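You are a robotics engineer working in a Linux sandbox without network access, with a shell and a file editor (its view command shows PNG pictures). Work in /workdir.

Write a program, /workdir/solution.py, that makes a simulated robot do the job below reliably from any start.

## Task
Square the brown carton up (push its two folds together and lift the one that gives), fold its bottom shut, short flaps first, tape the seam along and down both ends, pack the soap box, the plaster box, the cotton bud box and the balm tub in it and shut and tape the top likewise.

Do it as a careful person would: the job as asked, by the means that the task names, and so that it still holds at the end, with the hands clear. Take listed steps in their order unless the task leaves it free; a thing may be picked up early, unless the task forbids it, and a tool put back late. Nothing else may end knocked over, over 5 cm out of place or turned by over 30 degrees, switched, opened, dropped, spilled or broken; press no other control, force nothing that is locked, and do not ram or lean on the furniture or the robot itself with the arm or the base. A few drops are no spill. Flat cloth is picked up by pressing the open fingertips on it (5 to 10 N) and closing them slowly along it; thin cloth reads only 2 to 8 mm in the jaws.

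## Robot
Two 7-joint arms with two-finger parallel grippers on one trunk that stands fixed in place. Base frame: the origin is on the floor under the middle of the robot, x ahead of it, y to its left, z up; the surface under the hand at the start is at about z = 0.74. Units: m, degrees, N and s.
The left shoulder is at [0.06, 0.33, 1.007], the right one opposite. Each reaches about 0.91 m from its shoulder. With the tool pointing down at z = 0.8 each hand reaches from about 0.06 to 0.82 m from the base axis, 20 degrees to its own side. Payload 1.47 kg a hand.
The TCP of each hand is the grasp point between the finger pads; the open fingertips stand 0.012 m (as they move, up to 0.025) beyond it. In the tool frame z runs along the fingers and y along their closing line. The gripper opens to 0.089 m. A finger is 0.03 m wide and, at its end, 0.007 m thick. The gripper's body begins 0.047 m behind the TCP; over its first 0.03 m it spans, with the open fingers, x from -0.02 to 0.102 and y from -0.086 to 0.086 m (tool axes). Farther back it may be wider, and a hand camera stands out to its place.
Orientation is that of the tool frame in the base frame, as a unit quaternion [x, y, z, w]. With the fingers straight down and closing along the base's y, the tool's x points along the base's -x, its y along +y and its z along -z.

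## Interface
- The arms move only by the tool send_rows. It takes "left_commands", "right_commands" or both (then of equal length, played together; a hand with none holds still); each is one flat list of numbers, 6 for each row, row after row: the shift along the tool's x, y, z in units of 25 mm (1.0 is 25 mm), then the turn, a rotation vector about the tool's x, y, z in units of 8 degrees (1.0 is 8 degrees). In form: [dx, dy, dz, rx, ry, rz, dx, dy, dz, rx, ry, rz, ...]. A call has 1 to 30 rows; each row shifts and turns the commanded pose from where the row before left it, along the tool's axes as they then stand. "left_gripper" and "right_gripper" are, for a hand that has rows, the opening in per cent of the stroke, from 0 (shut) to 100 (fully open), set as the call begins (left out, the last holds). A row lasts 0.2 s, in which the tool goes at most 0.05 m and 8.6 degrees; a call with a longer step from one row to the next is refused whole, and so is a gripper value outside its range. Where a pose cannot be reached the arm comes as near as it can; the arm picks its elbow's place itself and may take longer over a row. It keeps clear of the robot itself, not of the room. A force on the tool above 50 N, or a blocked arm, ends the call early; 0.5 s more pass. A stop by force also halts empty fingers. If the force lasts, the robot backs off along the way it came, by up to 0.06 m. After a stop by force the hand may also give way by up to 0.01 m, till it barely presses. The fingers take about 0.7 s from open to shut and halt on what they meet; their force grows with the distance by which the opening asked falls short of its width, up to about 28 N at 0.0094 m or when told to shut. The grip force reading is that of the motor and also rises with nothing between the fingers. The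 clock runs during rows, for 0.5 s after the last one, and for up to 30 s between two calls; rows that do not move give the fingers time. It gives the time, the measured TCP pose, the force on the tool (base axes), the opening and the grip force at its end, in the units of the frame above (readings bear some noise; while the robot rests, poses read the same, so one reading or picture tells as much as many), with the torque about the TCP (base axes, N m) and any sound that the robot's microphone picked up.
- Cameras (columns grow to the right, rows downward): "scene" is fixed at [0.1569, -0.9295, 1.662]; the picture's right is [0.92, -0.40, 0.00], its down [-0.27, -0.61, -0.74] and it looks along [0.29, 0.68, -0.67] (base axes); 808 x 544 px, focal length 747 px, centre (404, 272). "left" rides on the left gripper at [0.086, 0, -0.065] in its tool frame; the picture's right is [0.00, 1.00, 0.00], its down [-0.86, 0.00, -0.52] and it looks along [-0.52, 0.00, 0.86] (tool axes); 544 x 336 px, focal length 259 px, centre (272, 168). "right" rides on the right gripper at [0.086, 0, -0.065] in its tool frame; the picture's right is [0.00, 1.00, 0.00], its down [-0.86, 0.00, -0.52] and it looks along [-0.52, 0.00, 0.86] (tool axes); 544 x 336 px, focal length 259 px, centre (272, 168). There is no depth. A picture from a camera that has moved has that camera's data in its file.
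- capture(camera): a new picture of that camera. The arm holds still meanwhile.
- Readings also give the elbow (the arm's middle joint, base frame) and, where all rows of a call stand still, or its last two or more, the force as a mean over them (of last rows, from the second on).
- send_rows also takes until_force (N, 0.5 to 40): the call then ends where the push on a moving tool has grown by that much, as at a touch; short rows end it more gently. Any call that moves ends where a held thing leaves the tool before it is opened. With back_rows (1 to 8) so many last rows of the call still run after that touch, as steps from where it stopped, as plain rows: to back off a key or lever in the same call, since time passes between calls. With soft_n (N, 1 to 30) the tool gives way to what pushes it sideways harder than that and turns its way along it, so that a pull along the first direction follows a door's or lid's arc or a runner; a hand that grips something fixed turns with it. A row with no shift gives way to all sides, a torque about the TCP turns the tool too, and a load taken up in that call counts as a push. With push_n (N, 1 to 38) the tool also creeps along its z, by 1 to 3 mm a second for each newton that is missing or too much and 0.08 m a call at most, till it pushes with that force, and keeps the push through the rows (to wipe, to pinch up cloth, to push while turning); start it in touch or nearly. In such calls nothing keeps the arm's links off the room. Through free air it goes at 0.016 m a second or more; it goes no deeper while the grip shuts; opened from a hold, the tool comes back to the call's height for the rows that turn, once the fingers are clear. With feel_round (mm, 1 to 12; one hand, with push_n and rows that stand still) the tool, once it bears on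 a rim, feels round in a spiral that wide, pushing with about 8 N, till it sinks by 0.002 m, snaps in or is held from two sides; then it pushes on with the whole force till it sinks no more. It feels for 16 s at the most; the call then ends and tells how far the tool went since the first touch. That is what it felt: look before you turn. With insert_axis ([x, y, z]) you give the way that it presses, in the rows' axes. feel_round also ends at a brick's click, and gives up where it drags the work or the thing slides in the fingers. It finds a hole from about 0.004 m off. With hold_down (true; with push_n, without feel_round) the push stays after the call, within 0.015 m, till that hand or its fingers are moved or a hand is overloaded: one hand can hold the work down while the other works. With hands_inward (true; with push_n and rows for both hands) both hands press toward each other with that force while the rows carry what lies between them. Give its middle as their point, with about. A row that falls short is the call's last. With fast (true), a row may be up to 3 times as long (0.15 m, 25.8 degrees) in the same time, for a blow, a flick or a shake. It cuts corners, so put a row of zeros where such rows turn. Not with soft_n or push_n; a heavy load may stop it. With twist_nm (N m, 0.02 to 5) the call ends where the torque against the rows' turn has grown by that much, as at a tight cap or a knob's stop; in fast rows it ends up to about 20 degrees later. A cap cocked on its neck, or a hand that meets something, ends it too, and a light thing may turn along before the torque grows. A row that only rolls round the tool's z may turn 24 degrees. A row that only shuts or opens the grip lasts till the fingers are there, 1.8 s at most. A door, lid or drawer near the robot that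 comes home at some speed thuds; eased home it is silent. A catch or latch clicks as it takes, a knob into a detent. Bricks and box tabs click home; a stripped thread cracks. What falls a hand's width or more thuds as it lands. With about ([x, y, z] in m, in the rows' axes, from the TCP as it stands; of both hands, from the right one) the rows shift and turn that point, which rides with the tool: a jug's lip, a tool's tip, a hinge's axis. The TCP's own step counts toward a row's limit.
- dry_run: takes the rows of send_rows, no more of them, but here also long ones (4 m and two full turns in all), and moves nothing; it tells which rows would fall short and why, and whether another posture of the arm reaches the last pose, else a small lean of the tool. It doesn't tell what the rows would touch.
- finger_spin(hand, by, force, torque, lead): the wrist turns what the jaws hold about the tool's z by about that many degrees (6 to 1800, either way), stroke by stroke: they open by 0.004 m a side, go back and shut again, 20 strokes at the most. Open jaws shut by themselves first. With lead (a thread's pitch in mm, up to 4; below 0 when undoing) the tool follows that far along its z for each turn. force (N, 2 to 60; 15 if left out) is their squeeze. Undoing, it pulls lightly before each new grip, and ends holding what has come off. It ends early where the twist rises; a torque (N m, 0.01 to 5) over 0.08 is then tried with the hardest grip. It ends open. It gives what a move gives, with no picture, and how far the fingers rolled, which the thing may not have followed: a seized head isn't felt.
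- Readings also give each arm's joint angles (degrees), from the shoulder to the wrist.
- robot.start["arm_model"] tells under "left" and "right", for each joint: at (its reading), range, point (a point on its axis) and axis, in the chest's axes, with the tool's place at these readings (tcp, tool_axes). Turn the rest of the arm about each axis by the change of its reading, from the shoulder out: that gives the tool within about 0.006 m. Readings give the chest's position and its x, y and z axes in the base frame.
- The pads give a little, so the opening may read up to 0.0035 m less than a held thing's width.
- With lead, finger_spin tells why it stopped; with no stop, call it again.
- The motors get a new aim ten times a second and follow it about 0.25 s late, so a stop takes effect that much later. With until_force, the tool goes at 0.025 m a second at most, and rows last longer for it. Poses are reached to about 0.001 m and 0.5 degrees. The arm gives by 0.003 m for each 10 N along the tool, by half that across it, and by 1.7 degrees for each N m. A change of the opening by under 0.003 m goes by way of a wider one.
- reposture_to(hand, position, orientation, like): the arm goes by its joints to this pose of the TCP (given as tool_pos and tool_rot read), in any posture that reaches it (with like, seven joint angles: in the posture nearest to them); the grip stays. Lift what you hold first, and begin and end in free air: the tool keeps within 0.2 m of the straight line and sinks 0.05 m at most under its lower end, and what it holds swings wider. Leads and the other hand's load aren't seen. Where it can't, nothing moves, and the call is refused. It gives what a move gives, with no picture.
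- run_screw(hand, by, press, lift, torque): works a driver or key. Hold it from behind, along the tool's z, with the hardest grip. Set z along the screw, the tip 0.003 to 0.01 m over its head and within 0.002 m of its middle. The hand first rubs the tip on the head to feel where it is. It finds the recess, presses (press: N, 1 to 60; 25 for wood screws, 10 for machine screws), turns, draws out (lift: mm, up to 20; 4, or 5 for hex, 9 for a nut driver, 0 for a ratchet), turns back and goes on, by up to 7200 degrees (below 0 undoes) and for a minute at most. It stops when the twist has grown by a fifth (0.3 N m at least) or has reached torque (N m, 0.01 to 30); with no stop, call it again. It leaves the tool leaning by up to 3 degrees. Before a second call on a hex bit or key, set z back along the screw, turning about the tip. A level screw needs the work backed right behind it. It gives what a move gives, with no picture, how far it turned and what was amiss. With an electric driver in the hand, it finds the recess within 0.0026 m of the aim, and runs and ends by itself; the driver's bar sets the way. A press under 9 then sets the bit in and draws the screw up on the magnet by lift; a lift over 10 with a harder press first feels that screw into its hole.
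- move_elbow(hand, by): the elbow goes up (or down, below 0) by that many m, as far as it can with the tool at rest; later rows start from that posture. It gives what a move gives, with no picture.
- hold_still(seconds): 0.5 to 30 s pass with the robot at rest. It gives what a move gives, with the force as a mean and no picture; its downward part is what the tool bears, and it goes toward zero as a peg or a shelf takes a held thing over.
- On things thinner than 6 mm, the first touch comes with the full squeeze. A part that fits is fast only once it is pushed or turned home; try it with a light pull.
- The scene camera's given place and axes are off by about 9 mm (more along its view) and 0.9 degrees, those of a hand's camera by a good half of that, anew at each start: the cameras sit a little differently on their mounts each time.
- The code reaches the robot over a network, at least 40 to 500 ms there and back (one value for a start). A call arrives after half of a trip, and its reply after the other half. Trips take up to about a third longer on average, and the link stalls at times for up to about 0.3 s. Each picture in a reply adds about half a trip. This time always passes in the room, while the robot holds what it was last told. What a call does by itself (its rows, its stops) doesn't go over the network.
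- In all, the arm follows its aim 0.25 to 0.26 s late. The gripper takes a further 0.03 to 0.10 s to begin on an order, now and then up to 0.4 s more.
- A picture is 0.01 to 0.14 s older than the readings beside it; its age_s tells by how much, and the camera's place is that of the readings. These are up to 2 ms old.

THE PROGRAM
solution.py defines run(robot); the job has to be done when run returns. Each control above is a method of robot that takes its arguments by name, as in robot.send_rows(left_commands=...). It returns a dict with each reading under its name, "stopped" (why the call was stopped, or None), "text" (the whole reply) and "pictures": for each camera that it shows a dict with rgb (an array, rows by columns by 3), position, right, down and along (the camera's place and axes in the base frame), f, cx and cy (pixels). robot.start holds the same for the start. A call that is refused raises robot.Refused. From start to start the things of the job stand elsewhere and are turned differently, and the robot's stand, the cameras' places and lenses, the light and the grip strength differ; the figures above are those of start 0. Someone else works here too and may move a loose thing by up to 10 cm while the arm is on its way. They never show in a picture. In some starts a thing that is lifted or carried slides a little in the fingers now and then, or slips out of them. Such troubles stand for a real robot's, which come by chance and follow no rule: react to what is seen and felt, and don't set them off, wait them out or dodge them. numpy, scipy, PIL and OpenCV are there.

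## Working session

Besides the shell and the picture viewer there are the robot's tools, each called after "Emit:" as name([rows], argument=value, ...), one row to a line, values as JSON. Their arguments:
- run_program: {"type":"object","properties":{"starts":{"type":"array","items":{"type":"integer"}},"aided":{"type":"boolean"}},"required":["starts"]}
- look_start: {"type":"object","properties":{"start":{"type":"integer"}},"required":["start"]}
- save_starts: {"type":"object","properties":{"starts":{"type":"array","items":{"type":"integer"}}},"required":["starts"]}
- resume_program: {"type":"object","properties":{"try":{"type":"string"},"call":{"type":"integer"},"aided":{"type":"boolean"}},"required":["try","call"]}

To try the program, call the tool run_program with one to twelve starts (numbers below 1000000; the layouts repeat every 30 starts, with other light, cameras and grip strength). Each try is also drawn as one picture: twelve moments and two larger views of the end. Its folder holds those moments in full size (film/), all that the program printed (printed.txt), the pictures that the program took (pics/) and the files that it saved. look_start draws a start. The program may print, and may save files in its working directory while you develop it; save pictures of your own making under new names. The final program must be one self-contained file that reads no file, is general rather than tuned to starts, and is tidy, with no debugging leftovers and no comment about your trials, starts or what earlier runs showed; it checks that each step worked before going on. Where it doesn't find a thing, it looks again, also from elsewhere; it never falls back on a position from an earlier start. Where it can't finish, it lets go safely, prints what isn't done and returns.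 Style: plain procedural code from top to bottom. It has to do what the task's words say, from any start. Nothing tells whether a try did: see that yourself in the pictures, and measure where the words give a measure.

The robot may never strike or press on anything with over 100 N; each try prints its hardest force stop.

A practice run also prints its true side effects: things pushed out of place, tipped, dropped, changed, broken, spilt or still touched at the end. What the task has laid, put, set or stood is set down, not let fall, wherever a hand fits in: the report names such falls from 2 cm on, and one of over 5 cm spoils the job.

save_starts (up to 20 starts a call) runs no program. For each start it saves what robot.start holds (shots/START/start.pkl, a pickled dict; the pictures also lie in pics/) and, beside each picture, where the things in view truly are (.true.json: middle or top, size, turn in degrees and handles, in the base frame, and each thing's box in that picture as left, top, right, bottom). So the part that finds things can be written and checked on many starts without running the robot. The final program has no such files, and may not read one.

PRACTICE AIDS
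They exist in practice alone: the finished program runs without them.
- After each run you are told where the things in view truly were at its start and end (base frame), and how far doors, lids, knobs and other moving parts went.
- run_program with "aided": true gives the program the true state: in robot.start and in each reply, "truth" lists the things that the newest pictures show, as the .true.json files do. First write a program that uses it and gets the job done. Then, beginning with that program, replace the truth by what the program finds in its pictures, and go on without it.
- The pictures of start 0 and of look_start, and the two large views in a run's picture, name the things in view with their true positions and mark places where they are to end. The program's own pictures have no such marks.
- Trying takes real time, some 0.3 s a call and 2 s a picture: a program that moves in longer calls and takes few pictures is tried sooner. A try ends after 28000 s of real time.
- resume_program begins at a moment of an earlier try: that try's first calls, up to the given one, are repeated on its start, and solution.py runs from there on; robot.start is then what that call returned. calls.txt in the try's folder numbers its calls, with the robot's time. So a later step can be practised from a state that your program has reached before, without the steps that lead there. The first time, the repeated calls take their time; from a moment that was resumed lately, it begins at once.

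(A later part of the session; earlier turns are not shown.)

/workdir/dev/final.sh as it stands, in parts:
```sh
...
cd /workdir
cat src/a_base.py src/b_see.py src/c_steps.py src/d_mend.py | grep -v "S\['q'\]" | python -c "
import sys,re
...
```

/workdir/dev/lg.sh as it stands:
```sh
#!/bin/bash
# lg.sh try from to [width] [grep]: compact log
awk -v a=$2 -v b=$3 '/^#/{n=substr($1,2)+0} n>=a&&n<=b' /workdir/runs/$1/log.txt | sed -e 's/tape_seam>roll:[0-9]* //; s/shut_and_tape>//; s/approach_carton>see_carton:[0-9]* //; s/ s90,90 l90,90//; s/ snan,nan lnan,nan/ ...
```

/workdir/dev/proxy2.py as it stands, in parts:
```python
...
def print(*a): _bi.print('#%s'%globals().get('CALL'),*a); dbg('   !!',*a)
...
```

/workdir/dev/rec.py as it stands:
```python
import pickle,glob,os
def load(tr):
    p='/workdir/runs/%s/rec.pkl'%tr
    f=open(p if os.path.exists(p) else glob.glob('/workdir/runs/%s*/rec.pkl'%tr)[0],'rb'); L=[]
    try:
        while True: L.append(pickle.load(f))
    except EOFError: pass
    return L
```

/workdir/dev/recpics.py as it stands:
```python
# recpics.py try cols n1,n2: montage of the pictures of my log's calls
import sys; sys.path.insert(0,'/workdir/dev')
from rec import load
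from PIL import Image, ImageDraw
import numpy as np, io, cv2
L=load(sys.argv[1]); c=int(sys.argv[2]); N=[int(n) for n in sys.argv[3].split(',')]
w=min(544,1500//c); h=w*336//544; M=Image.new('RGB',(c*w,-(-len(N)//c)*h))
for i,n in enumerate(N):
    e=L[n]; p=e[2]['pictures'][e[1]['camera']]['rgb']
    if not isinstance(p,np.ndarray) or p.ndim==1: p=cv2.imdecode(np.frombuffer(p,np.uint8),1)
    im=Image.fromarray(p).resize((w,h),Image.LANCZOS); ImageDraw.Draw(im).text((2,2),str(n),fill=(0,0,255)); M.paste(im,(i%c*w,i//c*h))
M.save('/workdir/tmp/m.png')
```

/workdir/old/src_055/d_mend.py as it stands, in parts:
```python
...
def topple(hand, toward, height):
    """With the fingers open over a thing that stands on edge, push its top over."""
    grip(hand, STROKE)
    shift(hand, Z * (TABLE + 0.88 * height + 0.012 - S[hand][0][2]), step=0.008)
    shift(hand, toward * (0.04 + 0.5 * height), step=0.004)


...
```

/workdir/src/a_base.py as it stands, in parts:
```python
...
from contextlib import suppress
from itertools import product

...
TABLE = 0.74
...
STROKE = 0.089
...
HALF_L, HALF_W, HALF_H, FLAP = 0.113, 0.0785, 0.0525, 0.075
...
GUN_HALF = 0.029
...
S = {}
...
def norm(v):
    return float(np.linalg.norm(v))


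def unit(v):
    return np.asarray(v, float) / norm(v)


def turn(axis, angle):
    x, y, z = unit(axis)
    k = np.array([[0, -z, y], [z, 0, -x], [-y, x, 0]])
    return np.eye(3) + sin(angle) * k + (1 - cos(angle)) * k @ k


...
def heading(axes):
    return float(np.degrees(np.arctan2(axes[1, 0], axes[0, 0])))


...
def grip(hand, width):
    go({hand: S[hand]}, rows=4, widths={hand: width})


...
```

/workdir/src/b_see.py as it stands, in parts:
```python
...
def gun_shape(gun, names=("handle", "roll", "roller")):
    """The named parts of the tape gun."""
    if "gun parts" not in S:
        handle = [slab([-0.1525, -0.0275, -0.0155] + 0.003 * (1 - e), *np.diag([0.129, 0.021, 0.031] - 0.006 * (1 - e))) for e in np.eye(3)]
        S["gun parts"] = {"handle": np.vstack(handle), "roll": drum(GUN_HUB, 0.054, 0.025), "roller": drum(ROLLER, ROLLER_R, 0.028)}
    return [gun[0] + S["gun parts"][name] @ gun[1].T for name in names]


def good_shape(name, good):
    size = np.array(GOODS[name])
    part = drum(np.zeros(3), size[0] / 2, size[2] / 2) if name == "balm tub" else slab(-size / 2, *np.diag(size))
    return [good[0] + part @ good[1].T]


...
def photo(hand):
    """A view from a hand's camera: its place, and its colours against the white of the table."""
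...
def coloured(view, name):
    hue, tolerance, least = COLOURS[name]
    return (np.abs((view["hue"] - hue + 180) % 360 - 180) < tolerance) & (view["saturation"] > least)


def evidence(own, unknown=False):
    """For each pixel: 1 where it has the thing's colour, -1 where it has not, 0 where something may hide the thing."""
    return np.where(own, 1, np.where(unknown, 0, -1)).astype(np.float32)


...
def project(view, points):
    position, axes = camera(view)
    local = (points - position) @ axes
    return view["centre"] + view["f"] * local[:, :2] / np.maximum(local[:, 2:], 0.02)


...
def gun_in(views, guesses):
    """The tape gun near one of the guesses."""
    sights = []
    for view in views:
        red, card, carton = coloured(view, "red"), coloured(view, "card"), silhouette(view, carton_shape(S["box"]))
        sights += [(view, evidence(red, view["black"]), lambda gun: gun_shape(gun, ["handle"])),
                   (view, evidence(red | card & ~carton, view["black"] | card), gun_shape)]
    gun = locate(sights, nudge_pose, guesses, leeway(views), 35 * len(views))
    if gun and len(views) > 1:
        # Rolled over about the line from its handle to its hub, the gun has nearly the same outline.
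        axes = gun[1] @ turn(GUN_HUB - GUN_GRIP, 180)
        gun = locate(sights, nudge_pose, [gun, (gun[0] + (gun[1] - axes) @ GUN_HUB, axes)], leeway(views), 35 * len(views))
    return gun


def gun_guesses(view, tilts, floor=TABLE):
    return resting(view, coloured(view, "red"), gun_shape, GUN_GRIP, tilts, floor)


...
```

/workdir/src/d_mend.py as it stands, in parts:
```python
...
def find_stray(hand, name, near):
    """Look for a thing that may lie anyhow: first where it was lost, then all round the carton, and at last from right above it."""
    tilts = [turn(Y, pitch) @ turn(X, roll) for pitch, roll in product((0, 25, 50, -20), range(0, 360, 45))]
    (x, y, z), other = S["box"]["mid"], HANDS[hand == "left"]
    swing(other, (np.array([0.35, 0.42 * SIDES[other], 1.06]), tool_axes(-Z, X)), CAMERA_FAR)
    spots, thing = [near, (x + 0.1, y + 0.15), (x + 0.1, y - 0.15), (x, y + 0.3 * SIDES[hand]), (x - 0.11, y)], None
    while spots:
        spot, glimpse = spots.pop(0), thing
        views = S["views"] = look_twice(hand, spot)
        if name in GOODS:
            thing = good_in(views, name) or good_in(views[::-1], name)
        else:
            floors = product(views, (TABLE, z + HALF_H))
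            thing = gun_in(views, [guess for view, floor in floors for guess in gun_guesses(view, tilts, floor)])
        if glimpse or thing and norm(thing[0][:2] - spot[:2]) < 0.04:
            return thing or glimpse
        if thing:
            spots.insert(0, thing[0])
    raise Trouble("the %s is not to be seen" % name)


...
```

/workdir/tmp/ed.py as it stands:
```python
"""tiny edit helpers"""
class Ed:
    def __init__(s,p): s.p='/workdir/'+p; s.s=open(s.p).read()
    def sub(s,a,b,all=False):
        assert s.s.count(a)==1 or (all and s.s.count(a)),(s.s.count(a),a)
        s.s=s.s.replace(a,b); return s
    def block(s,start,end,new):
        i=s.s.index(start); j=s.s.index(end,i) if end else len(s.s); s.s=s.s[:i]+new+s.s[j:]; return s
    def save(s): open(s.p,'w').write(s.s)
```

View /workdir/tmp/m.png

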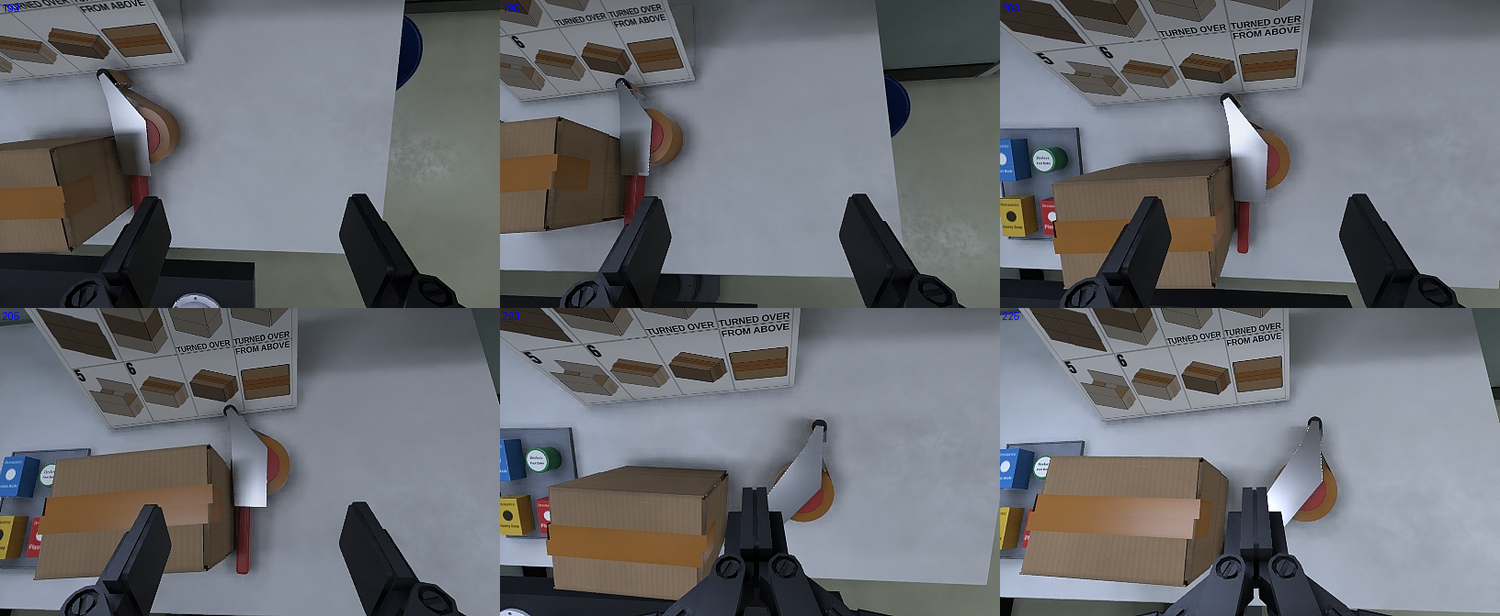

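```bash
cd /workdir; bash dev/lg.sh 069_start188 246 276 160 | grep -v swing; python dev/recpics.py 069_start188 3 $(bash dev/lg.sh 069_start188 250 276 160 | grep "look_twice.*PIC" | sed 's/#\([0-9]*\).*/\1/' | head -9 | paste -sd,)
```

```text
#247 look_down>grip:262 t555 L[373,100,1090] F[0,-1,-1] w89
#248 find_carton>look_down:659 PIC left
#250 look_down>grip:262 t558 R[374,-300,1090] F[-1,0,0] w89
#251 find_carton>look_down:659 PIC right B[397,-97,866] y-3 W87 bo =carton B[397,-99,866] y-3 W87 bo f85,85,52,52 q297
#255 find_stray>look_twice:1338 PIC right
#257 find_stray>look_twice:1338 PIC right =gun_in None q19
#259 find_stray>look_twice:1338 PIC right
#261 find_stray>look_twice:1338 PIC right =gun_in None q11
#264 find_stray>look_twice:1338 PIC right B[397,-97,866] y-3 W87 bo
#266 find_stray>look_twice:1338 PIC right =gun_in None q44
#268 find_stray>look_twice:1338 PIC right
#270 find_stray>look_twice:1338 PIC right =gun_in None q38
#273 find_stray>look_twice:1338 PIC right
#275 find_stray>look_twice:1338 PIC right =gun_in None q14 !! Trouble: the tape gun is not to be seen
```

View /workdir/tmp/m.png

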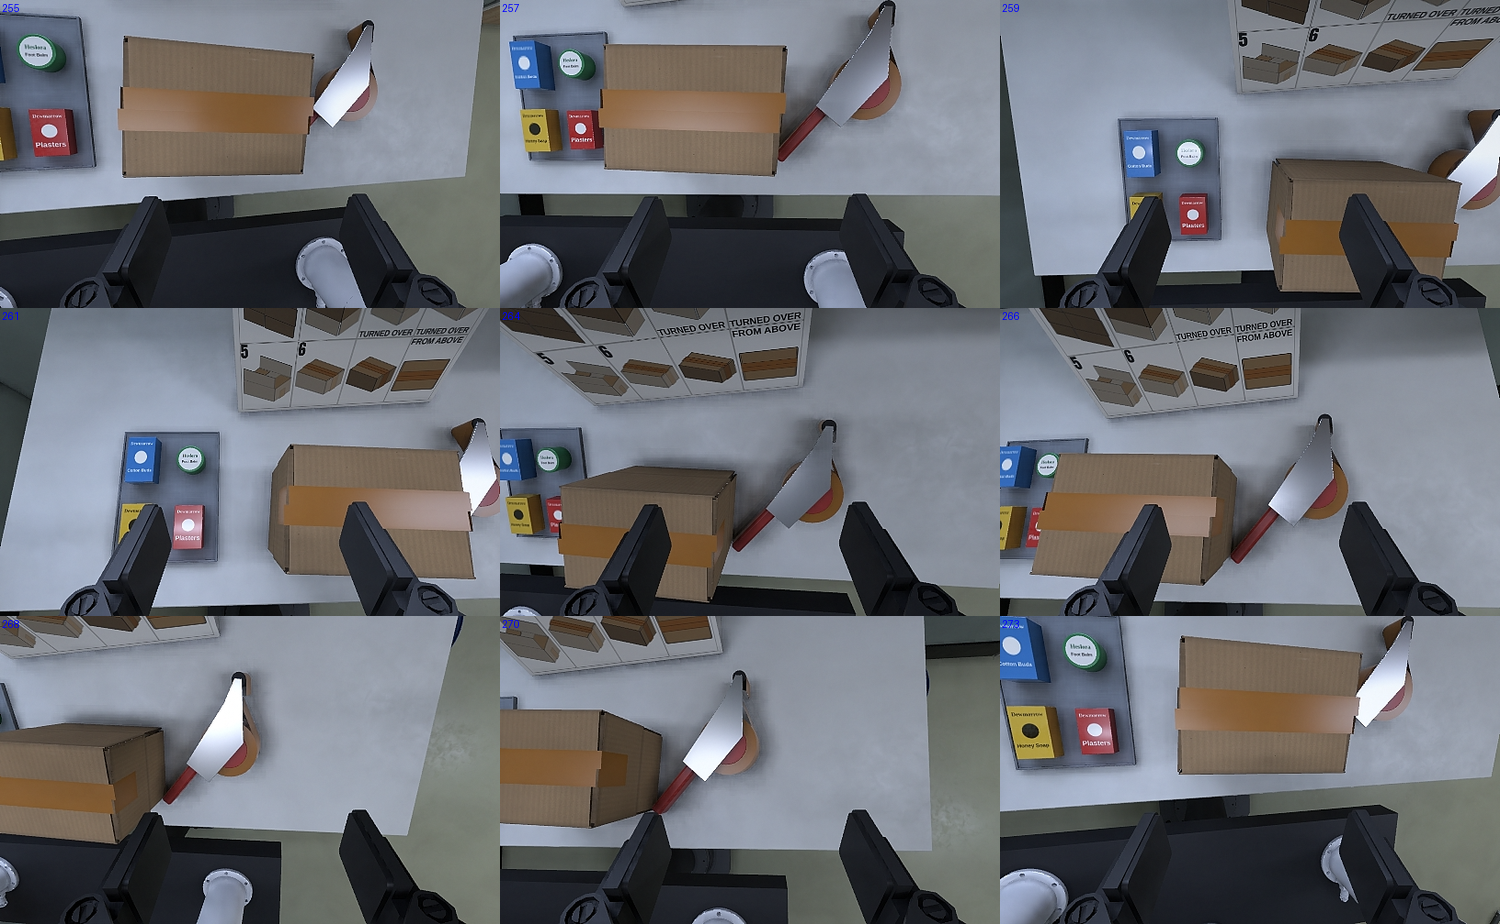

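```bash
cd /workdir; ls -d runs/*/rec.pkl | wc -l; du -sh runs; df -h . | tail -1; grep -l "look_twice.*PIC right\|find_stray.*PIC right" runs/*/log.txt | wc -l; sed -n 70,120p dev/proxy2.py; python - <<'E'
import sys; sys.path.insert(0,'/workdir/dev')
from rec import load
L=load('069_start188')
for n in (264,266):
    e=L[n]; print([t for t in e[2]['truth'] if 'gun' in t['name']], e[4].keys())
E
```

```text
132
6.4G	runs
/dev/vda        252G  8.7G   73G  11% /
13
            if 'heard' in rep['text']: line+=' <%s>'%rep['text'].split('heard:')[-1].split('\n')[0].strip()
            if rep['stopped']: line+=' STOP '+rep['stopped'][11:70]
            if 'out of reach' in rep['text']: line+=' SHORT '+[l for l in rep['text'].split('\n') if 'out of reach' in l][0][:200]
            dbg(line)
            return rep
        return call
_rs=roller_state
def roller_state(box,lean):
    st=_rs(box,lean); dbg('      b%.0f s%.0f h%.0f v%.0f f%.1f a%.0f'%(lean,st['s']*1e3,st['height']*1e3,st['aside']*1e3,norm(st['force']),st['angle'])); return st
def _box(b): return 'B[%s] y%.0f W%.0f %s f%s'%(_f(b['mid'],1000),np.degrees(np.arctan2(b['v'][1],b['v'][0])),b['angle'],b['stance'][:2],_f(b[upper_end(b)]))
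def _pose(g): return '[%s] y%.0f up%s'%(_f(g[0],1000),np.degrees(np.arctan2(g[1][1,0],g[1][0,0])),_f(g[1][2],10))
def _wrap(name,show):
    f=globals()[name]
    def g(*a,**k):
        r=f(*a,**k); dbg('   =%s'%name[:6],show(r,*a) if r is not None or name=='see_held_gun' else None,'q%s'%S.get('q')); return r
    globals()[name]=g
_wrap('carton_in',lambda r,*a:_box(r)); _wrap('gun_in',lambda r,*a:_pose(r)); _wrap('good_in',lambda r,*a:_pose(r))
_wrap('calibrate',lambda r,*a:_box(r)+' '+' '.join(_f(m[:3],1000)+'/'+_f(m[3:],10) for m in S['mount'].values()))
_wrap('see_held_gun',lambda r:str(r)+' roller %s tau %.0f grip %s'%(_f(S['held'][0]+S['held'][1]@ROLLER,1000),np.degrees(np.arctan2(S['held'][1][2,0],S['held'][1][0,0])),_f(S['held'][1].T@([0,0,.0245]-S['held'][0]),1000)))
_wrap('taped',lambda r,*a:r)
_play=play
def play(paths,widths=None,**o):
    if _DROP and globals().get('CALL',0)+1==_DROP[0]:
        h=_DROP[2] if len(_DROP)>2 else list(S['holding'])[0]; k=_DROP[1]; w=reading(h,'width')
        _play({a:p[:k] for a,p in paths.items()})
        p=(paths[h][k:]+paths[h][-1:]*8)[:2]; p+=[shifted(p[-1],Z*.02*min(i,3)) for i in range(1,8)]
        try: note(S['robot'].send_rows(**{h+'_commands':commands(S[h],p),h+'_gripper':float(min(100,(w+(.05 if w<.03 else .012))/.00089))}))
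        finally: S[h]=measured(h)
        return _play({h:[S[h]]*5},{h:0})
    return _play(paths,widths,**o)
def print(*a): _bi.print('#%s'%globals().get('CALL'),*a); dbg('   !!',*a)
class _End(Exception): pass
if _STOP:
    _sf=globals()[_STOP]
    def _stop(*a,**k):
        r=_sf(*a,**k)
        if globals().get('CALL',0)>_N+2: raise _End()
        return r
    globals()[_STOP]=_stop
_run=run
def run(robot):
    try: _run(_Proxy(robot,_SRC,_N))
    except _End: _bi.print('stopped early')
    except Exception: _bi.print(_tb.format_exc()[-700:]); dbg(_tb.format_exc()[-300:])
    _bi.print('calls',globals().get('CALL'))
[{'name': 'red tape gun', 'centre': [0.417, -0.327, 0.767], 'size': [0.307, 0.125, 0.058], 'yaw': -41.0, 'tilt': 176, 'foot_top_z': [0.727, 0.808], 'handles': [[0.359, -0.252, 0.761]]}] dict_keys(['box', 'held', 'work', 'mount', 'home'])
[{'name': 'red tape gun', 'centre': [0.417, -0.327, 0.767], 'size': [0.307, 0.125, 0.058], 'yaw': -41.0, 'tilt': 176, 'foot_top_z': [0.727, 0.808], 'handles': [[0.359, -0.252, 0.761]]}] dict_keys(['box', 'held', 'work', 'mount', 'home'])
```

```bash
cd /workdir; cat > dev/gunset.py <<'E'
# gunset.py: collect the pairs of looks at a stray gun -> tmp/gunset.pkl
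import sys,glob,pickle,os; sys.path.insert(0,'/workdir/dev')
from rec import load
import numpy as np
out=[];seen=set()
for p in sorted(glob.glob('/workdir/runs/*/log.txt')):
    s=open(p).read()
    if 'find_stray' not in s: continue
    tr=p.split('/')[-2]; L=load(tr); pair=[]; first={}; last=None
    for i,e in enumerate(L[1:],1):
        if isinstance(e[2],tuple): continue
        g=[t for t in e[2].get('truth',[]) if t['name']=='red tape gun']
        if e[0]!='capture': continue
        cam=e[1]['camera']; pic=e[2]['pictures'][cam]; first.setdefault(cam,pic); fr=[f[0] for f in e[3]]
        if 'find_stray' in fr and cam=='right' and 'fetch_gun' in fr:
            pair.append((pic,g))
            if len(pair)==2:
                key=hash(pair[0][0]['rgb'].tobytes())
                if key not in seen: out.append(dict(tr=tr,i=i,pics=[x[0] for x in pair],true=(pair[1][1] or pair[0][1] or [None])[0],first=first['right'],S=e[4]))
                seen.add(key); pair=[]
pickle.dump(out,open('/workdir/tmp/gunset.pkl','wb')); print(len(out))
E
python dev/gunset.py
cat > dev/guntest.py <<'E'
# guntest.py [indices]: fit the stray gun in recorded pairs
import sys,pickle,time; import numpy as np
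exec(compile(open('/workdir/src/a_base.py').read()+open('/workdir/src/b_see.py').read(),'see','exec'),globals())
D=pickle.load(open('/workdir/tmp/gunset.pkl','rb'))
class R:
    def capture(s,camera): return {'pictures':{camera:s.p}}
def views_of(d):
    S.update(d['S']); S['robot']=r=R(); S['white']={}; r.p=d['first']; photo('right'); V=[]
    for p in d['pics']: r.p=p; V.append({**photo('right'),'rgb':p['rgb']})
    return V
tilts=[turn(Y,p)@turn(X,r) for p,r in product((0,25,50,-20),range(0,360,45))]
def find(d):
    V=views_of(d); return V,gun_in(V,[g for v,f in product(V,(TABLE,S['box']['mid'][2]+HALF_H)) for g in gun_guesses(v,tilts,f)])
def one(k):
    d=D[k]; t=d['true']; t0=time.time(); V,g=find(d)
    s='%d %s #%d true %s q%s'%(k,d['tr'],d['i'],t and '%s y%d t%d'%(np.int32(np.array(t['centre'])*1e3),t['yaw'],t['tilt']),S.get('q'))
    if g: s+=' FOUND '+('%.0fmm y%d t%d'%(1e3*norm(g[0]-t['centre']),heading(g[1]),np.degrees(np.arccos(g[1][2,2]))) if t else str(np.int32(g[0]*1e3)))
    return s+' %.0fs'%(time.time()-t0)
if __name__=='__main__':
    from multiprocessing import Pool
    for s in Pool(2).imap(one,[int(x) for x in sys.argv[1].split(',')] if len(sys.argv)>1 else range(len(D))): print(s,flush=True)
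E
OMP_NUM_THREADS=1 OPENBLAS_NUM_THREADS=1 python dev/guntest.py
```

```text
93
0 055_start34 #193 true [ 586 -548  769] y-2 t0 q238 FOUND 2mm y-1 t0 4s
1 055_start34 #213 true [ 624 -469  769] y13 t0 q230 FOUND 4mm y13 t0 5s
2 056_start114 #414 true [ 491 -482  769] y6 t0 q248 FOUND 2mm y5 t0 6s
3 056_start114 #434 true [ 493 -445  769] y2 t0 q236 FOUND 2mm y2 t0 4s
4 057_start123 #125 true [ 485 -459  769] y-3 t0 q225 FOUND 4mm y-3 t1 4s
5 058_start125 #420 true [ 605 -382  789] y32 t90 q207 FOUND 5mm y33 t84 3s
6 058_start125 #440 true [ 564 -439  767] y15 t176 q100 FOUND 1mm y14 t176 5s
7 058_start125 #458 true [ 564 -439  767] y15 t176 q101 FOUND 1mm y14 t177 4s
8 058_start125 #476 true [ 565 -439  767] y15 t176 q99 FOUND 2mm y14 t176 5s
9 058_start125 #494 true [ 568 -437  767] y15 t176 q105 FOUND 2mm y13 t176 4s
10 058_start125 #512 true [ 568 -436  767] y14 t176 q103 FOUND 2mm y13 t176 5s
11 058_start125 #530 true [ 570 -436  767] y14 t176 q99 FOUND 2mm y13 t176 4s
12 059_start125 #461 true [ 659 -406  767] y110 t176 q117 FOUND 2mm y109 t177 4s
13 059_start125 #482 true [ 604 -452  767] y-180 t176 q104 FOUND 2mm y179 t176 5s
14 059_start125 #508 true [ 645 -422  769] y6 t0 q226 FOUND 3mm y6 t0 6s
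15 059_start125 #558 true [ 625 -388  769] y61 t0 q214 FOUND 4mm y60 t0 6s
16 059_start125 #578 true [ 649 -420  769] y6 t0 q227 FOUND 3mm y5 t0 5s
17 062_start127 #133 true [ 563 -126  769] y-87 t0 q181 FOUND 4mm y-87 t1 8s
18 062_start127 #146 true [ 563 -126  769] y-87 t0 q149 FOUND 1mm y-87 t1 5s
19 062_start127 #159 true [ 563 -126  769] y-87 t0 q99 FOUND 4mm y-87 t2 4s
20 062_start127 #173 true None q2 4s
21 062_start127 #178 true [ 563 -126  769] y-87 t0 q124 FOUND 2mm y-87 t0 7s
22 062_start127 #191 true [ 563 -126  769] y-87 t0 q86 FOUND 2mm y-87 t0 6s
23 062_start127 #204 true None q14 6s
24 062_start127 #209 true [ 563 -126  769] y-87 t0 q124 FOUND 2mm y-87 t0 7s
25 063_start127 #146 true [ 563 -126  769] y-87 t0 q150 FOUND 1mm y-87 t1 5s
26 063_start127 #159 true [ 563 -126  769] y-87 t0 q98 FOUND 5mm y-87 t4 4s
27 063_start127 #173 true None q2 4s
28 063_start127 #178 true [ 563 -126  769] y-87 t0 q128 FOUND 2mm y-87 t0 5s
29 063_start127 #191 true [ 563 -126  769] y-87 t0 q88 FOUND 2mm y-87 t0 5s
30 063_start127 #204 true None q15 4s
31 063_start127 #209 true [ 563 -126  769] y-87 t0 q113 FOUND 2mm y-87 t0 5s
32 064_start127 #148 true [ 610 -380  769] y-95 t0 q203 FOUND 2mm y-94 t0 5s
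33 064_start127 #172 true [ 640 -492  769] y-70 t0 q245 FOUND 2mm y-70 t1 4s
34 064_start127 #195 true [ 657 -440  769] y-5 t0 q228 FOUND 3mm y-4 t0 4s
35 065_start149 #518 true [ 454 -463  769] y29 t0 q236 FOUND 3mm y29 t0 4s
36 065_start149 #540 true [ 548 -420  769] y13 t0 q228 FOUND 3mm y13 t0 4s
37 067_start156 #517 true [ 495 -455  769] y24 t0 q244 FOUND 2mm y23 t2 4s
38 067_start156 #543 true [ 610 -491  769] y50 t0 q210 FOUND 3mm y50 t5 4s
39 067_start156 #565 true [ 529 -473  769] y14 t0 q220 FOUND 3mm y14 t1 4s
40 069_start182 #135 true [338 223 769] y-116 t0 q151 FOUND 4mm y-116 t2 5s
41 069_start182 #140 true [338 223 769] y-116 t0 q238 FOUND 1mm y-116 t1 6s
42 069_start182 #164 true [ 476 -522  769] y-70 t0 q220 FOUND 3mm y-69 t1 5s
43 069_start182 #168 true [ 476 -522  769] y-70 t0 q220 FOUND 3mm y-69 t0 6s
44 069_start182 #191 true [ 495 -461  769] y4 t0 q238 FOUND 4mm y3 t0 3s
45 069_start182 #195 true [ 495 -461  769] y4 t0 q228 FOUND 4mm y3 t1 4s
46 069_start187 #530 true [ 621 -330  767] y115 t176 q115 FOUND 2mm y115 t174 4s
47 069_start187 #534 true [ 621 -330  767] y115 t176 q114 FOUND 2mm y114 t176 4s
48 069_start187 #557 true [ 555 -471  767] y-180 t176 q105 FOUND 2mm y179 t176 4s
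49 069_start187 #582 true [ 563 -484  767] y-177 t176 q103 FOUND 3mm y-177 t176 5s
50 069_start187 #586 true [ 563 -484  767] y-177 t176 q100 FOUND 2mm y-177 t176 6s
51 069_start187 #612 true [ 656 -441  769] y-5 t0 q221 FOUND 5mm y-4 t1 5s
52 069_start187 #616 true [ 656 -441  769] y-5 t0 q236 FOUND 5mm y-4 t0 5s
53 069_start187 #668 true [ 538 -392  789] y22 t90 q200 FOUND 3mm y22 t87 3s
54 069_start187 #672 true [ 538 -392  789] y22 t90 q195 FOUND 4mm y22 t85 3s
55 069_start187 #694 true [ 511 -509  769] y-11 t0 q254 FOUND 5mm y-10 t0 5s
56 069_start187 #698 true [ 511 -509  769] y-11 t0 q244 FOUND 5mm y-10 t0 5s
57 069_start187 #720 true [ 657 -439  769] y-5 t0 q215 FOUND 4mm y-4 t0 5s
58 069_start187 #724 true [ 657 -439  769] y-5 t0 q233 FOUND 5mm y-4 t0 5s
59 069_start188 #195 true [ 463 -254  767] y-3 t176 q43 5s
60 069_start188 #200 true None q6 3s
61 069_start188 #205 true [ 463 -254  767] y-3 t176 q76 FOUND 2mm y-2 t175 8s
62 069_start188 #209 true [ 463 -254  767] y-3 t176 q81 FOUND 1mm y-2 t175 6s
63 069_start188 #225 true [ 417 -327  767] y-41 t176 q12 5s
64 069_start188 #230 true None q12 4s
65 069_start188 #235 true [ 417 -327  767] y-41 t176 q10 5s
66 069_start188 #239 true [ 417 -327  767] y-41 t176 q6 4s
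67 069_start188 #244 true None q14 7s
68 069_start188 #257 true [ 417 -327  767] y-41 t176 q19 8s
69 069_start188 #261 true None q11 4s
70 069_start188 #266 true [ 417 -327  767] y-41 t176 q44 6s
71 069_start188 #270 true [ 417 -327  767] y-41 t176 q38 4s
72 069_start188 #275 true None q14 5s
73 069_start188 #288 true None q21 7s
74 069_start188 #292 true None q21 5s
75 069_start188 #297 true [ 417 -327  767] y-41 t176 q43 7s
76 069_start188 #301 true [ 417 -327  767] y-41 t176 q39 5s
77 069_start188 #306 true None q15 6s
78 069_start188 #319 true None q21 7s
79 069_start188 #323 true None q13 3s
80 069_start188 #328 true [ 417 -327  767] y-41 t176 q43 5s
81 069_start188 #332 true [ 417 -327  767] y-41 t176 q40 3s
82 069_start188 #337 true None q15 5s
83 069_start188 #350 true None q21 5s
84 069_start188 #354 true None q13 3s
85 069_start188 #359 true [ 417 -327  767] y-41 t176 q42 5s
86 069_start188 #363 true [ 417 -327  767] y-41 t176 q41 3s
87 069_start188 #368 true None q15 5s
88 069_start188 #381 true None q20 5s
89 069_start188 #385 true None q12 4s
90 069_start188 #390 true [ 417 -327  767] y-41 t176 q43 5s
91 069_start188 #394 true [ 417 -327  767] y-41 t176 q37 5s
92 069_start188 #399 true None q14 5s
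```

```bash
cd /workdir; cat > tmp/g1.py <<'E'
import sys; sys.argv=['x']; sys.path.insert(0,'/workdir/dev')
from guntest import *
import guntest as G
ims=[]
for k in (70,71,46):
    d=D[k]; V=views_of(d); t=d['true']
    guess=(np.array(t['centre']),turn(Z,t['yaw'])@turn(X,176))
    g=gun_in(V,[guess]); print(k,S['q'],g and (g[0],heading(g[1])))
    g=g or guess
    for v in V:
        c=project(v,g[0][None])[0].astype(int); x0=np.clip(c[0]-100,0,344); y0=np.clip(c[1]-100,0,136)
        im=cv2.resize(v['rgb'],None,fx=2.5,fy=2.5,interpolation=cv2.INTER_CUBIC); m=im.copy()
        red=cv2.resize(coloured(v,'red').astype(np.uint8),None,fx=2.5,fy=2.5,interpolation=cv2.INTER_NEAREST)>0
        card=cv2.resize(coloured(v,'card').astype(np.uint8),None,fx=2.5,fy=2.5,interpolation=cv2.INTER_NEAREST)>0
        bl=cv2.resize(v['black'].astype(np.uint8),None,fx=2.5,fy=2.5,interpolation=cv2.INTER_NEAREST)>0
        m[card]=(255,200,0); m[red]=(255,0,0); m[bl]=(0,0,255)
        for p in gun_shape(g): cv2.polylines(im,[cv2.convexHull(np.int32(16*((project(v,p)+.5)*2.5-.5)))],True,(0,255,0),1,cv2.LINE_AA,4)
        sl=np.s_[int(y0*2.5):int(y0*2.5)+500,int(x0*2.5):int(x0*2.5)+500]
        ims.append(np.vstack([cv2.resize(a[sl],(300,300),interpolation=cv2.INTER_AREA) for a in (im,m)]))
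cv2.imwrite('/workdir/tmp/m.png',np.hstack(ims)[...,::-1])
E
python tmp/g1.py
```

```text
70 72 (array([ 0.41898334, -0.32754881,  0.76766372]), -41.454653688753474)
71 72 (array([ 0.41839801, -0.32752568,  0.76660663]), -41.30110783111625)
46 115 (array([ 0.62248931, -0.32956003,  0.76686196]), 115.29372772892388)
```

View /workdir/tmp/m.png

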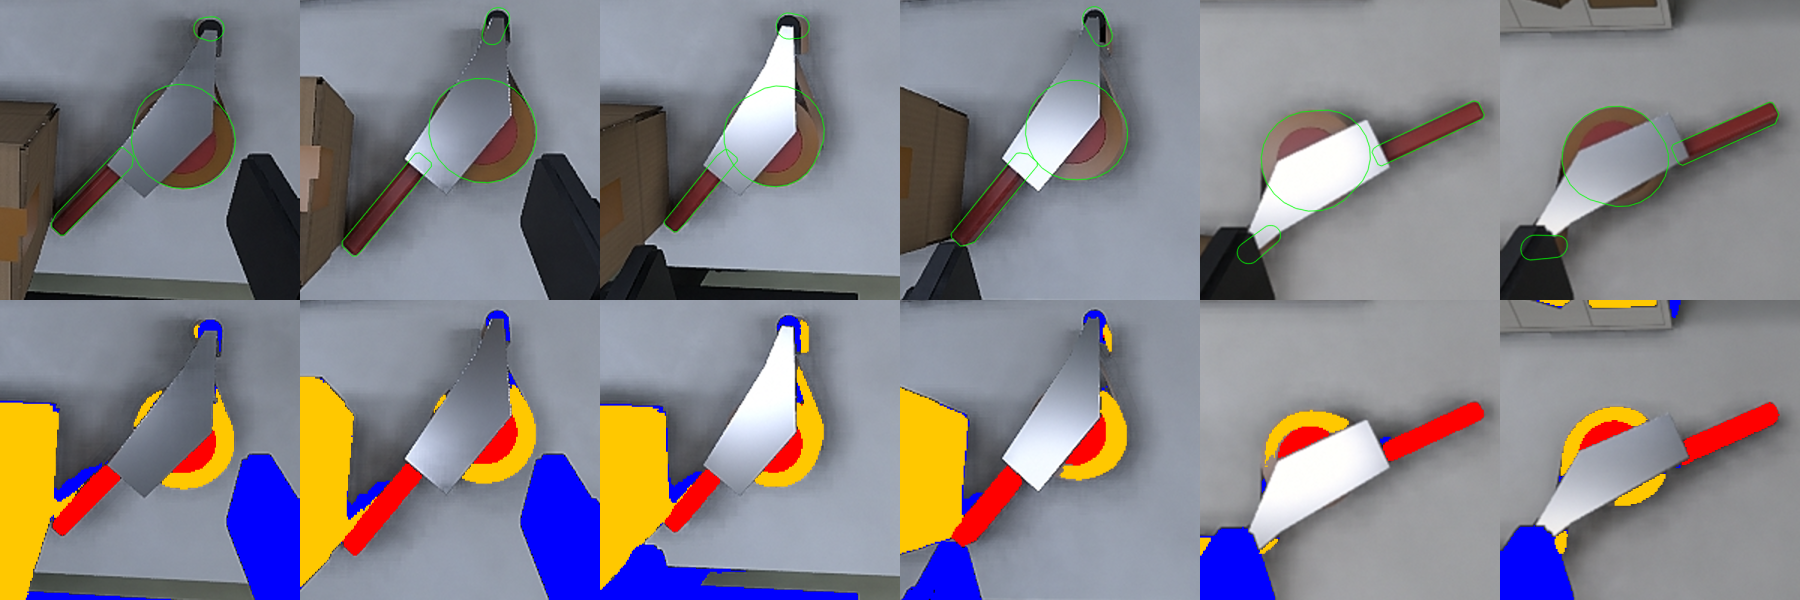

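```bash
cd /workdir; cat > tmp/g2.py <<'E'
import sys; sys.argv=['x']; sys.path.insert(0,'/workdir/dev')
from guntest import *
ims=[]
for k in (70,46,13):
    d=D[k]; V=views_of(d); t=d['true']
    g=gun_in(V,[(np.array(t['centre']),turn(Z,t['yaw'])@turn(X,176))])
    for v in V:
        xs,ys=np.meshgrid(np.arange(-.16,.17,.0005),np.arange(-.08,.08,.0005))
        P=np.stack([xs,ys,0*xs-.029],-1).reshape(-1,3)@g[1].T+g[0]
        px=np.float32(project(v,P)).reshape(*xs.shape,2)
        im=cv2.remap(v['rgb'],px[...,0],px[...,1],cv2.INTER_CUBIC)
        for x in np.arange(-.16,.17,.02): cv2.line(im,(int((x+.16)/.0005+.5),0),(int((x+.16)/.0005+.5),320),(0,255,0) if abs(x)>.001 else (0,0,255),1)
        for y in np.arange(-.08,.08,.02): cv2.line(im,(0,int((y+.08)/.0005+.5)),(660,int((y+.08)/.0005+.5)),(0,255,0) if abs(y)>.001 else (0,0,255),1)
        ims.append(im)
cv2.imwrite('/workdir/tmp/m.png',np.vstack([np.hstack(ims[i:i+2]) for i in (0,2,4)])[...,::-1])
E
python tmp/g2.py
```

```text
(no output)
```

View /workdir/tmp/m.png

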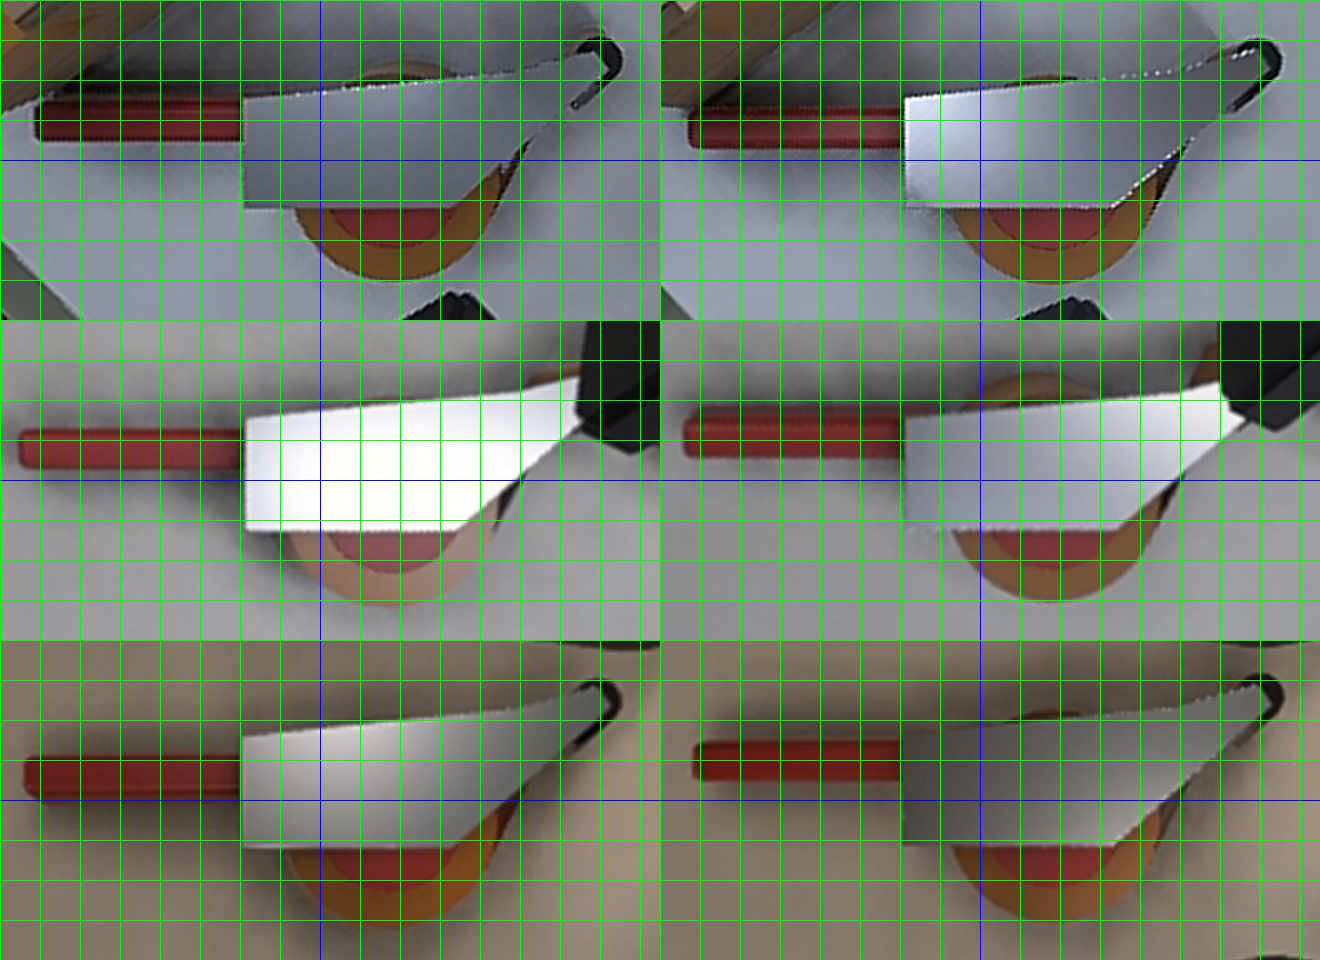

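```bash
cd /workdir; python - <<'E'
import sys; sys.path.insert(0,'/workdir/tmp')
from ed import Ed
Ed('src/b_see.py').sub('''def good_shape(name, good):''','''def gun_seen(view, names, gun):
    """The named parts of the tape gun, less what its side plate hides of them in a view."""
    eye = (view["position"] - gun[0]) @ gun[1]
    if unit(eye)[2] > -0.6:
        return gun_shape(gun, names)
    bare = {"handle": (-1, [-0.038, 1, 1]), "roll": ([-1, 0.024, -1], 1), "roller": (-1, 1)}
    shadows = [eye + (part - eye) * (eye[2] + GUN_HALF) / (eye[2] - part[:, 2:]) for part in gun_shape((0, np.eye(3)), names)]
    return [gun[0] + np.clip(shadow, *bare[name]) @ gun[1].T for name, shadow in zip(names, shadows)]


def good_shape(name, good):''').sub('''        sights += [(view, evidence(red, view["black"]), lambda gun: gun_shape(gun, ["handle"])),
                   (view, evidence(red | card & ~carton, view["black"] | card), gun_shape)]''','''        sights += [(view, evidence(red, view["black"]), partial(gun_seen, view, ["handle"])),
                   (view, evidence(red | card & ~carton, view["black"] | card), partial(gun_seen, view, ["handle", "roll", "roller"]))]''').save()
Ed('src/a_base.py').sub('from itertools import product','from functools import partial\nfrom itertools import product').save()
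Ed('src/d_mend.py').sub('''    spots, thing = [near,''','''    grip(hand, STROKE)
    spots, thing = [near,''').save()
E
OMP_NUM_THREADS=1 OPENBLAS_NUM_THREADS=1 python dev/guntest.py | cut -d' ' -f1,4- | paste - - | column -t -s$'\t'
```

```text
bash: column: command not found
```

```bash
cd /workdir; OMP_NUM_THREADS=1 OPENBLAS_NUM_THREADS=1 python dev/guntest.py > tmp/gt.txt; cut -d' ' -f1,5- tmp/gt.txt | sed 's/\[.*\] //' | paste - - - 
```

```text
0 y-2 t0 q238 FOUND 2mm y-1 t0 7s	1 y13 t0 q230 FOUND 4mm y13 t0 6s	2 y6 t0 q248 FOUND 2mm y5 t0 6s
3 y2 t0 q236 FOUND 2mm y2 t0 6s	4 y-3 t0 q225 FOUND 4mm y-3 t1 6s	5 y32 t90 q207 FOUND 5mm y33 t84 2s
6 y15 t176 q162 FOUND 1mm y14 t176 6s	7 y15 t176 q174 FOUND 1mm y14 t175 5s	8 y15 t176 q175 FOUND 2mm y14 t175 5s
9 y15 t176 q173 FOUND 2mm y14 t175 6s	10 y14 t176 q172 FOUND 1mm y13 t175 6s	11 y14 t176 q173 FOUND 2mm y13 t176 6s
12 y110 t176 q182 FOUND 2mm y109 t176 6s	13 y-180 t176 q171 FOUND 1mm y179 t176 6s	14 y6 t0 q226 FOUND 3mm y6 t0 5s
15 y61 t0 q214 FOUND 4mm y60 t0 6s	16 y6 t0 q227 FOUND 3mm y5 t0 5s	17 y-87 t0 q181 FOUND 4mm y-87 t1 6s
18 y-87 t0 q149 FOUND 1mm y-87 t1 6s	19 y-87 t0 q99 FOUND 4mm y-87 t2 6s	20 None q2 4s
21 y-87 t0 q124 FOUND 2mm y-87 t0 9s	22 y-87 t0 q86 FOUND 2mm y-87 t0 8s	23 None q14 7s
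24 y-87 t0 q124 FOUND 2mm y-87 t0 9s	25 y-87 t0 q150 FOUND 1mm y-87 t1 8s	26 y-87 t0 q98 FOUND 5mm y-87 t4 5s
27 None q1 4s	28 y-87 t0 q128 FOUND 2mm y-87 t0 9s	29 y-87 t0 q88 FOUND 2mm y-87 t0 6s
30 None q15 7s	31 y-87 t0 q113 FOUND 2mm y-87 t0 9s	32 y-95 t0 q203 FOUND 2mm y-94 t0 8s
33 y-70 t0 q245 FOUND 2mm y-70 t1 6s	34 y-5 t0 q228 FOUND 3mm y-4 t0 5s	35 y29 t0 q236 FOUND 3mm y29 t0 6s
36 y13 t0 q228 FOUND 3mm y13 t0 6s	37 y24 t0 q244 FOUND 2mm y23 t2 6s	38 y50 t0 q210 FOUND 3mm y50 t5 6s
39 y14 t0 q220 FOUND 3mm y14 t1 6s	40 y-116 t0 q151 FOUND 4mm y-116 t2 6s	41 y-116 t0 q238 FOUND 1mm y-116 t1 10s
42 y-70 t0 q220 FOUND 3mm y-69 t1 6s	43 y-70 t0 q220 FOUND 3mm y-69 t0 5s	44 y4 t0 q238 FOUND 4mm y3 t0 5s
45 y4 t0 q228 FOUND 4mm y3 t1 5s	46 y115 t176 q181 FOUND 2mm y114 t176 6s	47 y115 t176 q185 FOUND 2mm y115 t176 6s
48 y-180 t176 q175 FOUND 2mm y-179 t176 5s	49 y-177 t176 q164 FOUND 2mm y-177 t176 5s	50 y-177 t176 q172 FOUND 2mm y-177 t175 6s
51 y-5 t0 q221 FOUND 5mm y-4 t1 6s	52 y-5 t0 q236 FOUND 5mm y-4 t0 4s	53 y22 t90 q200 FOUND 3mm y22 t87 3s
54 y22 t90 q195 FOUND 4mm y22 t85 2s	55 y-11 t0 q254 FOUND 5mm y-10 t0 4s	56 y-11 t0 q244 FOUND 5mm y-10 t0 6s
57 y-5 t0 q215 FOUND 4mm y-4 t0 5s	58 y-5 t0 q233 FOUND 5mm y-4 t0 5s	59 y-3 t176 q115 FOUND 3mm y-2 t177 6s
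60 None q27 4s	61 y-3 t176 q138 FOUND 1mm y-2 t175 7s	62 y-3 t176 q137 FOUND 1mm y-2 t175 8s
63 y-41 t176 q21 4s	64 None q21 6s	65 y-41 t176 q31 6s
66 y-41 t176 q132 FOUND 2mm y-41 t175 5s	67 None q66 8s	68 y-41 t176 q83 FOUND 7mm y-41 t174 6s
69 None q33 6s	70 y-41 t176 q130 FOUND 2mm y-41 t174 7s	71 y-41 t176 q130 FOUND 1mm y-41 t176 7s
72 None q69 8s	73 None q82 FOUND 9s	74 None q28 6s
75 y-41 t176 q121 FOUND 2mm y-41 t174 6s	76 y-41 t176 q133 FOUND 1mm y-41 t175 6s	77 None q65 7s
78 None q82 FOUND 9s	79 None q24 6s	80 y-41 t176 q129 FOUND 2mm y-41 t174 7s
81 y-41 t176 q130 FOUND 2mm y-41 t176 6s	82 None q67 5s	83 None q83 FOUND 9s
84 None q24 6s	85 y-41 t176 q131 FOUND 2mm y-41 t174 9s	86 y-41 t176 q127 FOUND 1mm y-41 t176 6s
87 None q64 7s	88 None q82 FOUND 9s	89 None q28 5s
90 y-41 t176 q129 FOUND 3mm y-41 t175 7s	91 y-41 t176 q127 FOUND 0mm y-41 t175 6s	92 None q60 6s
```

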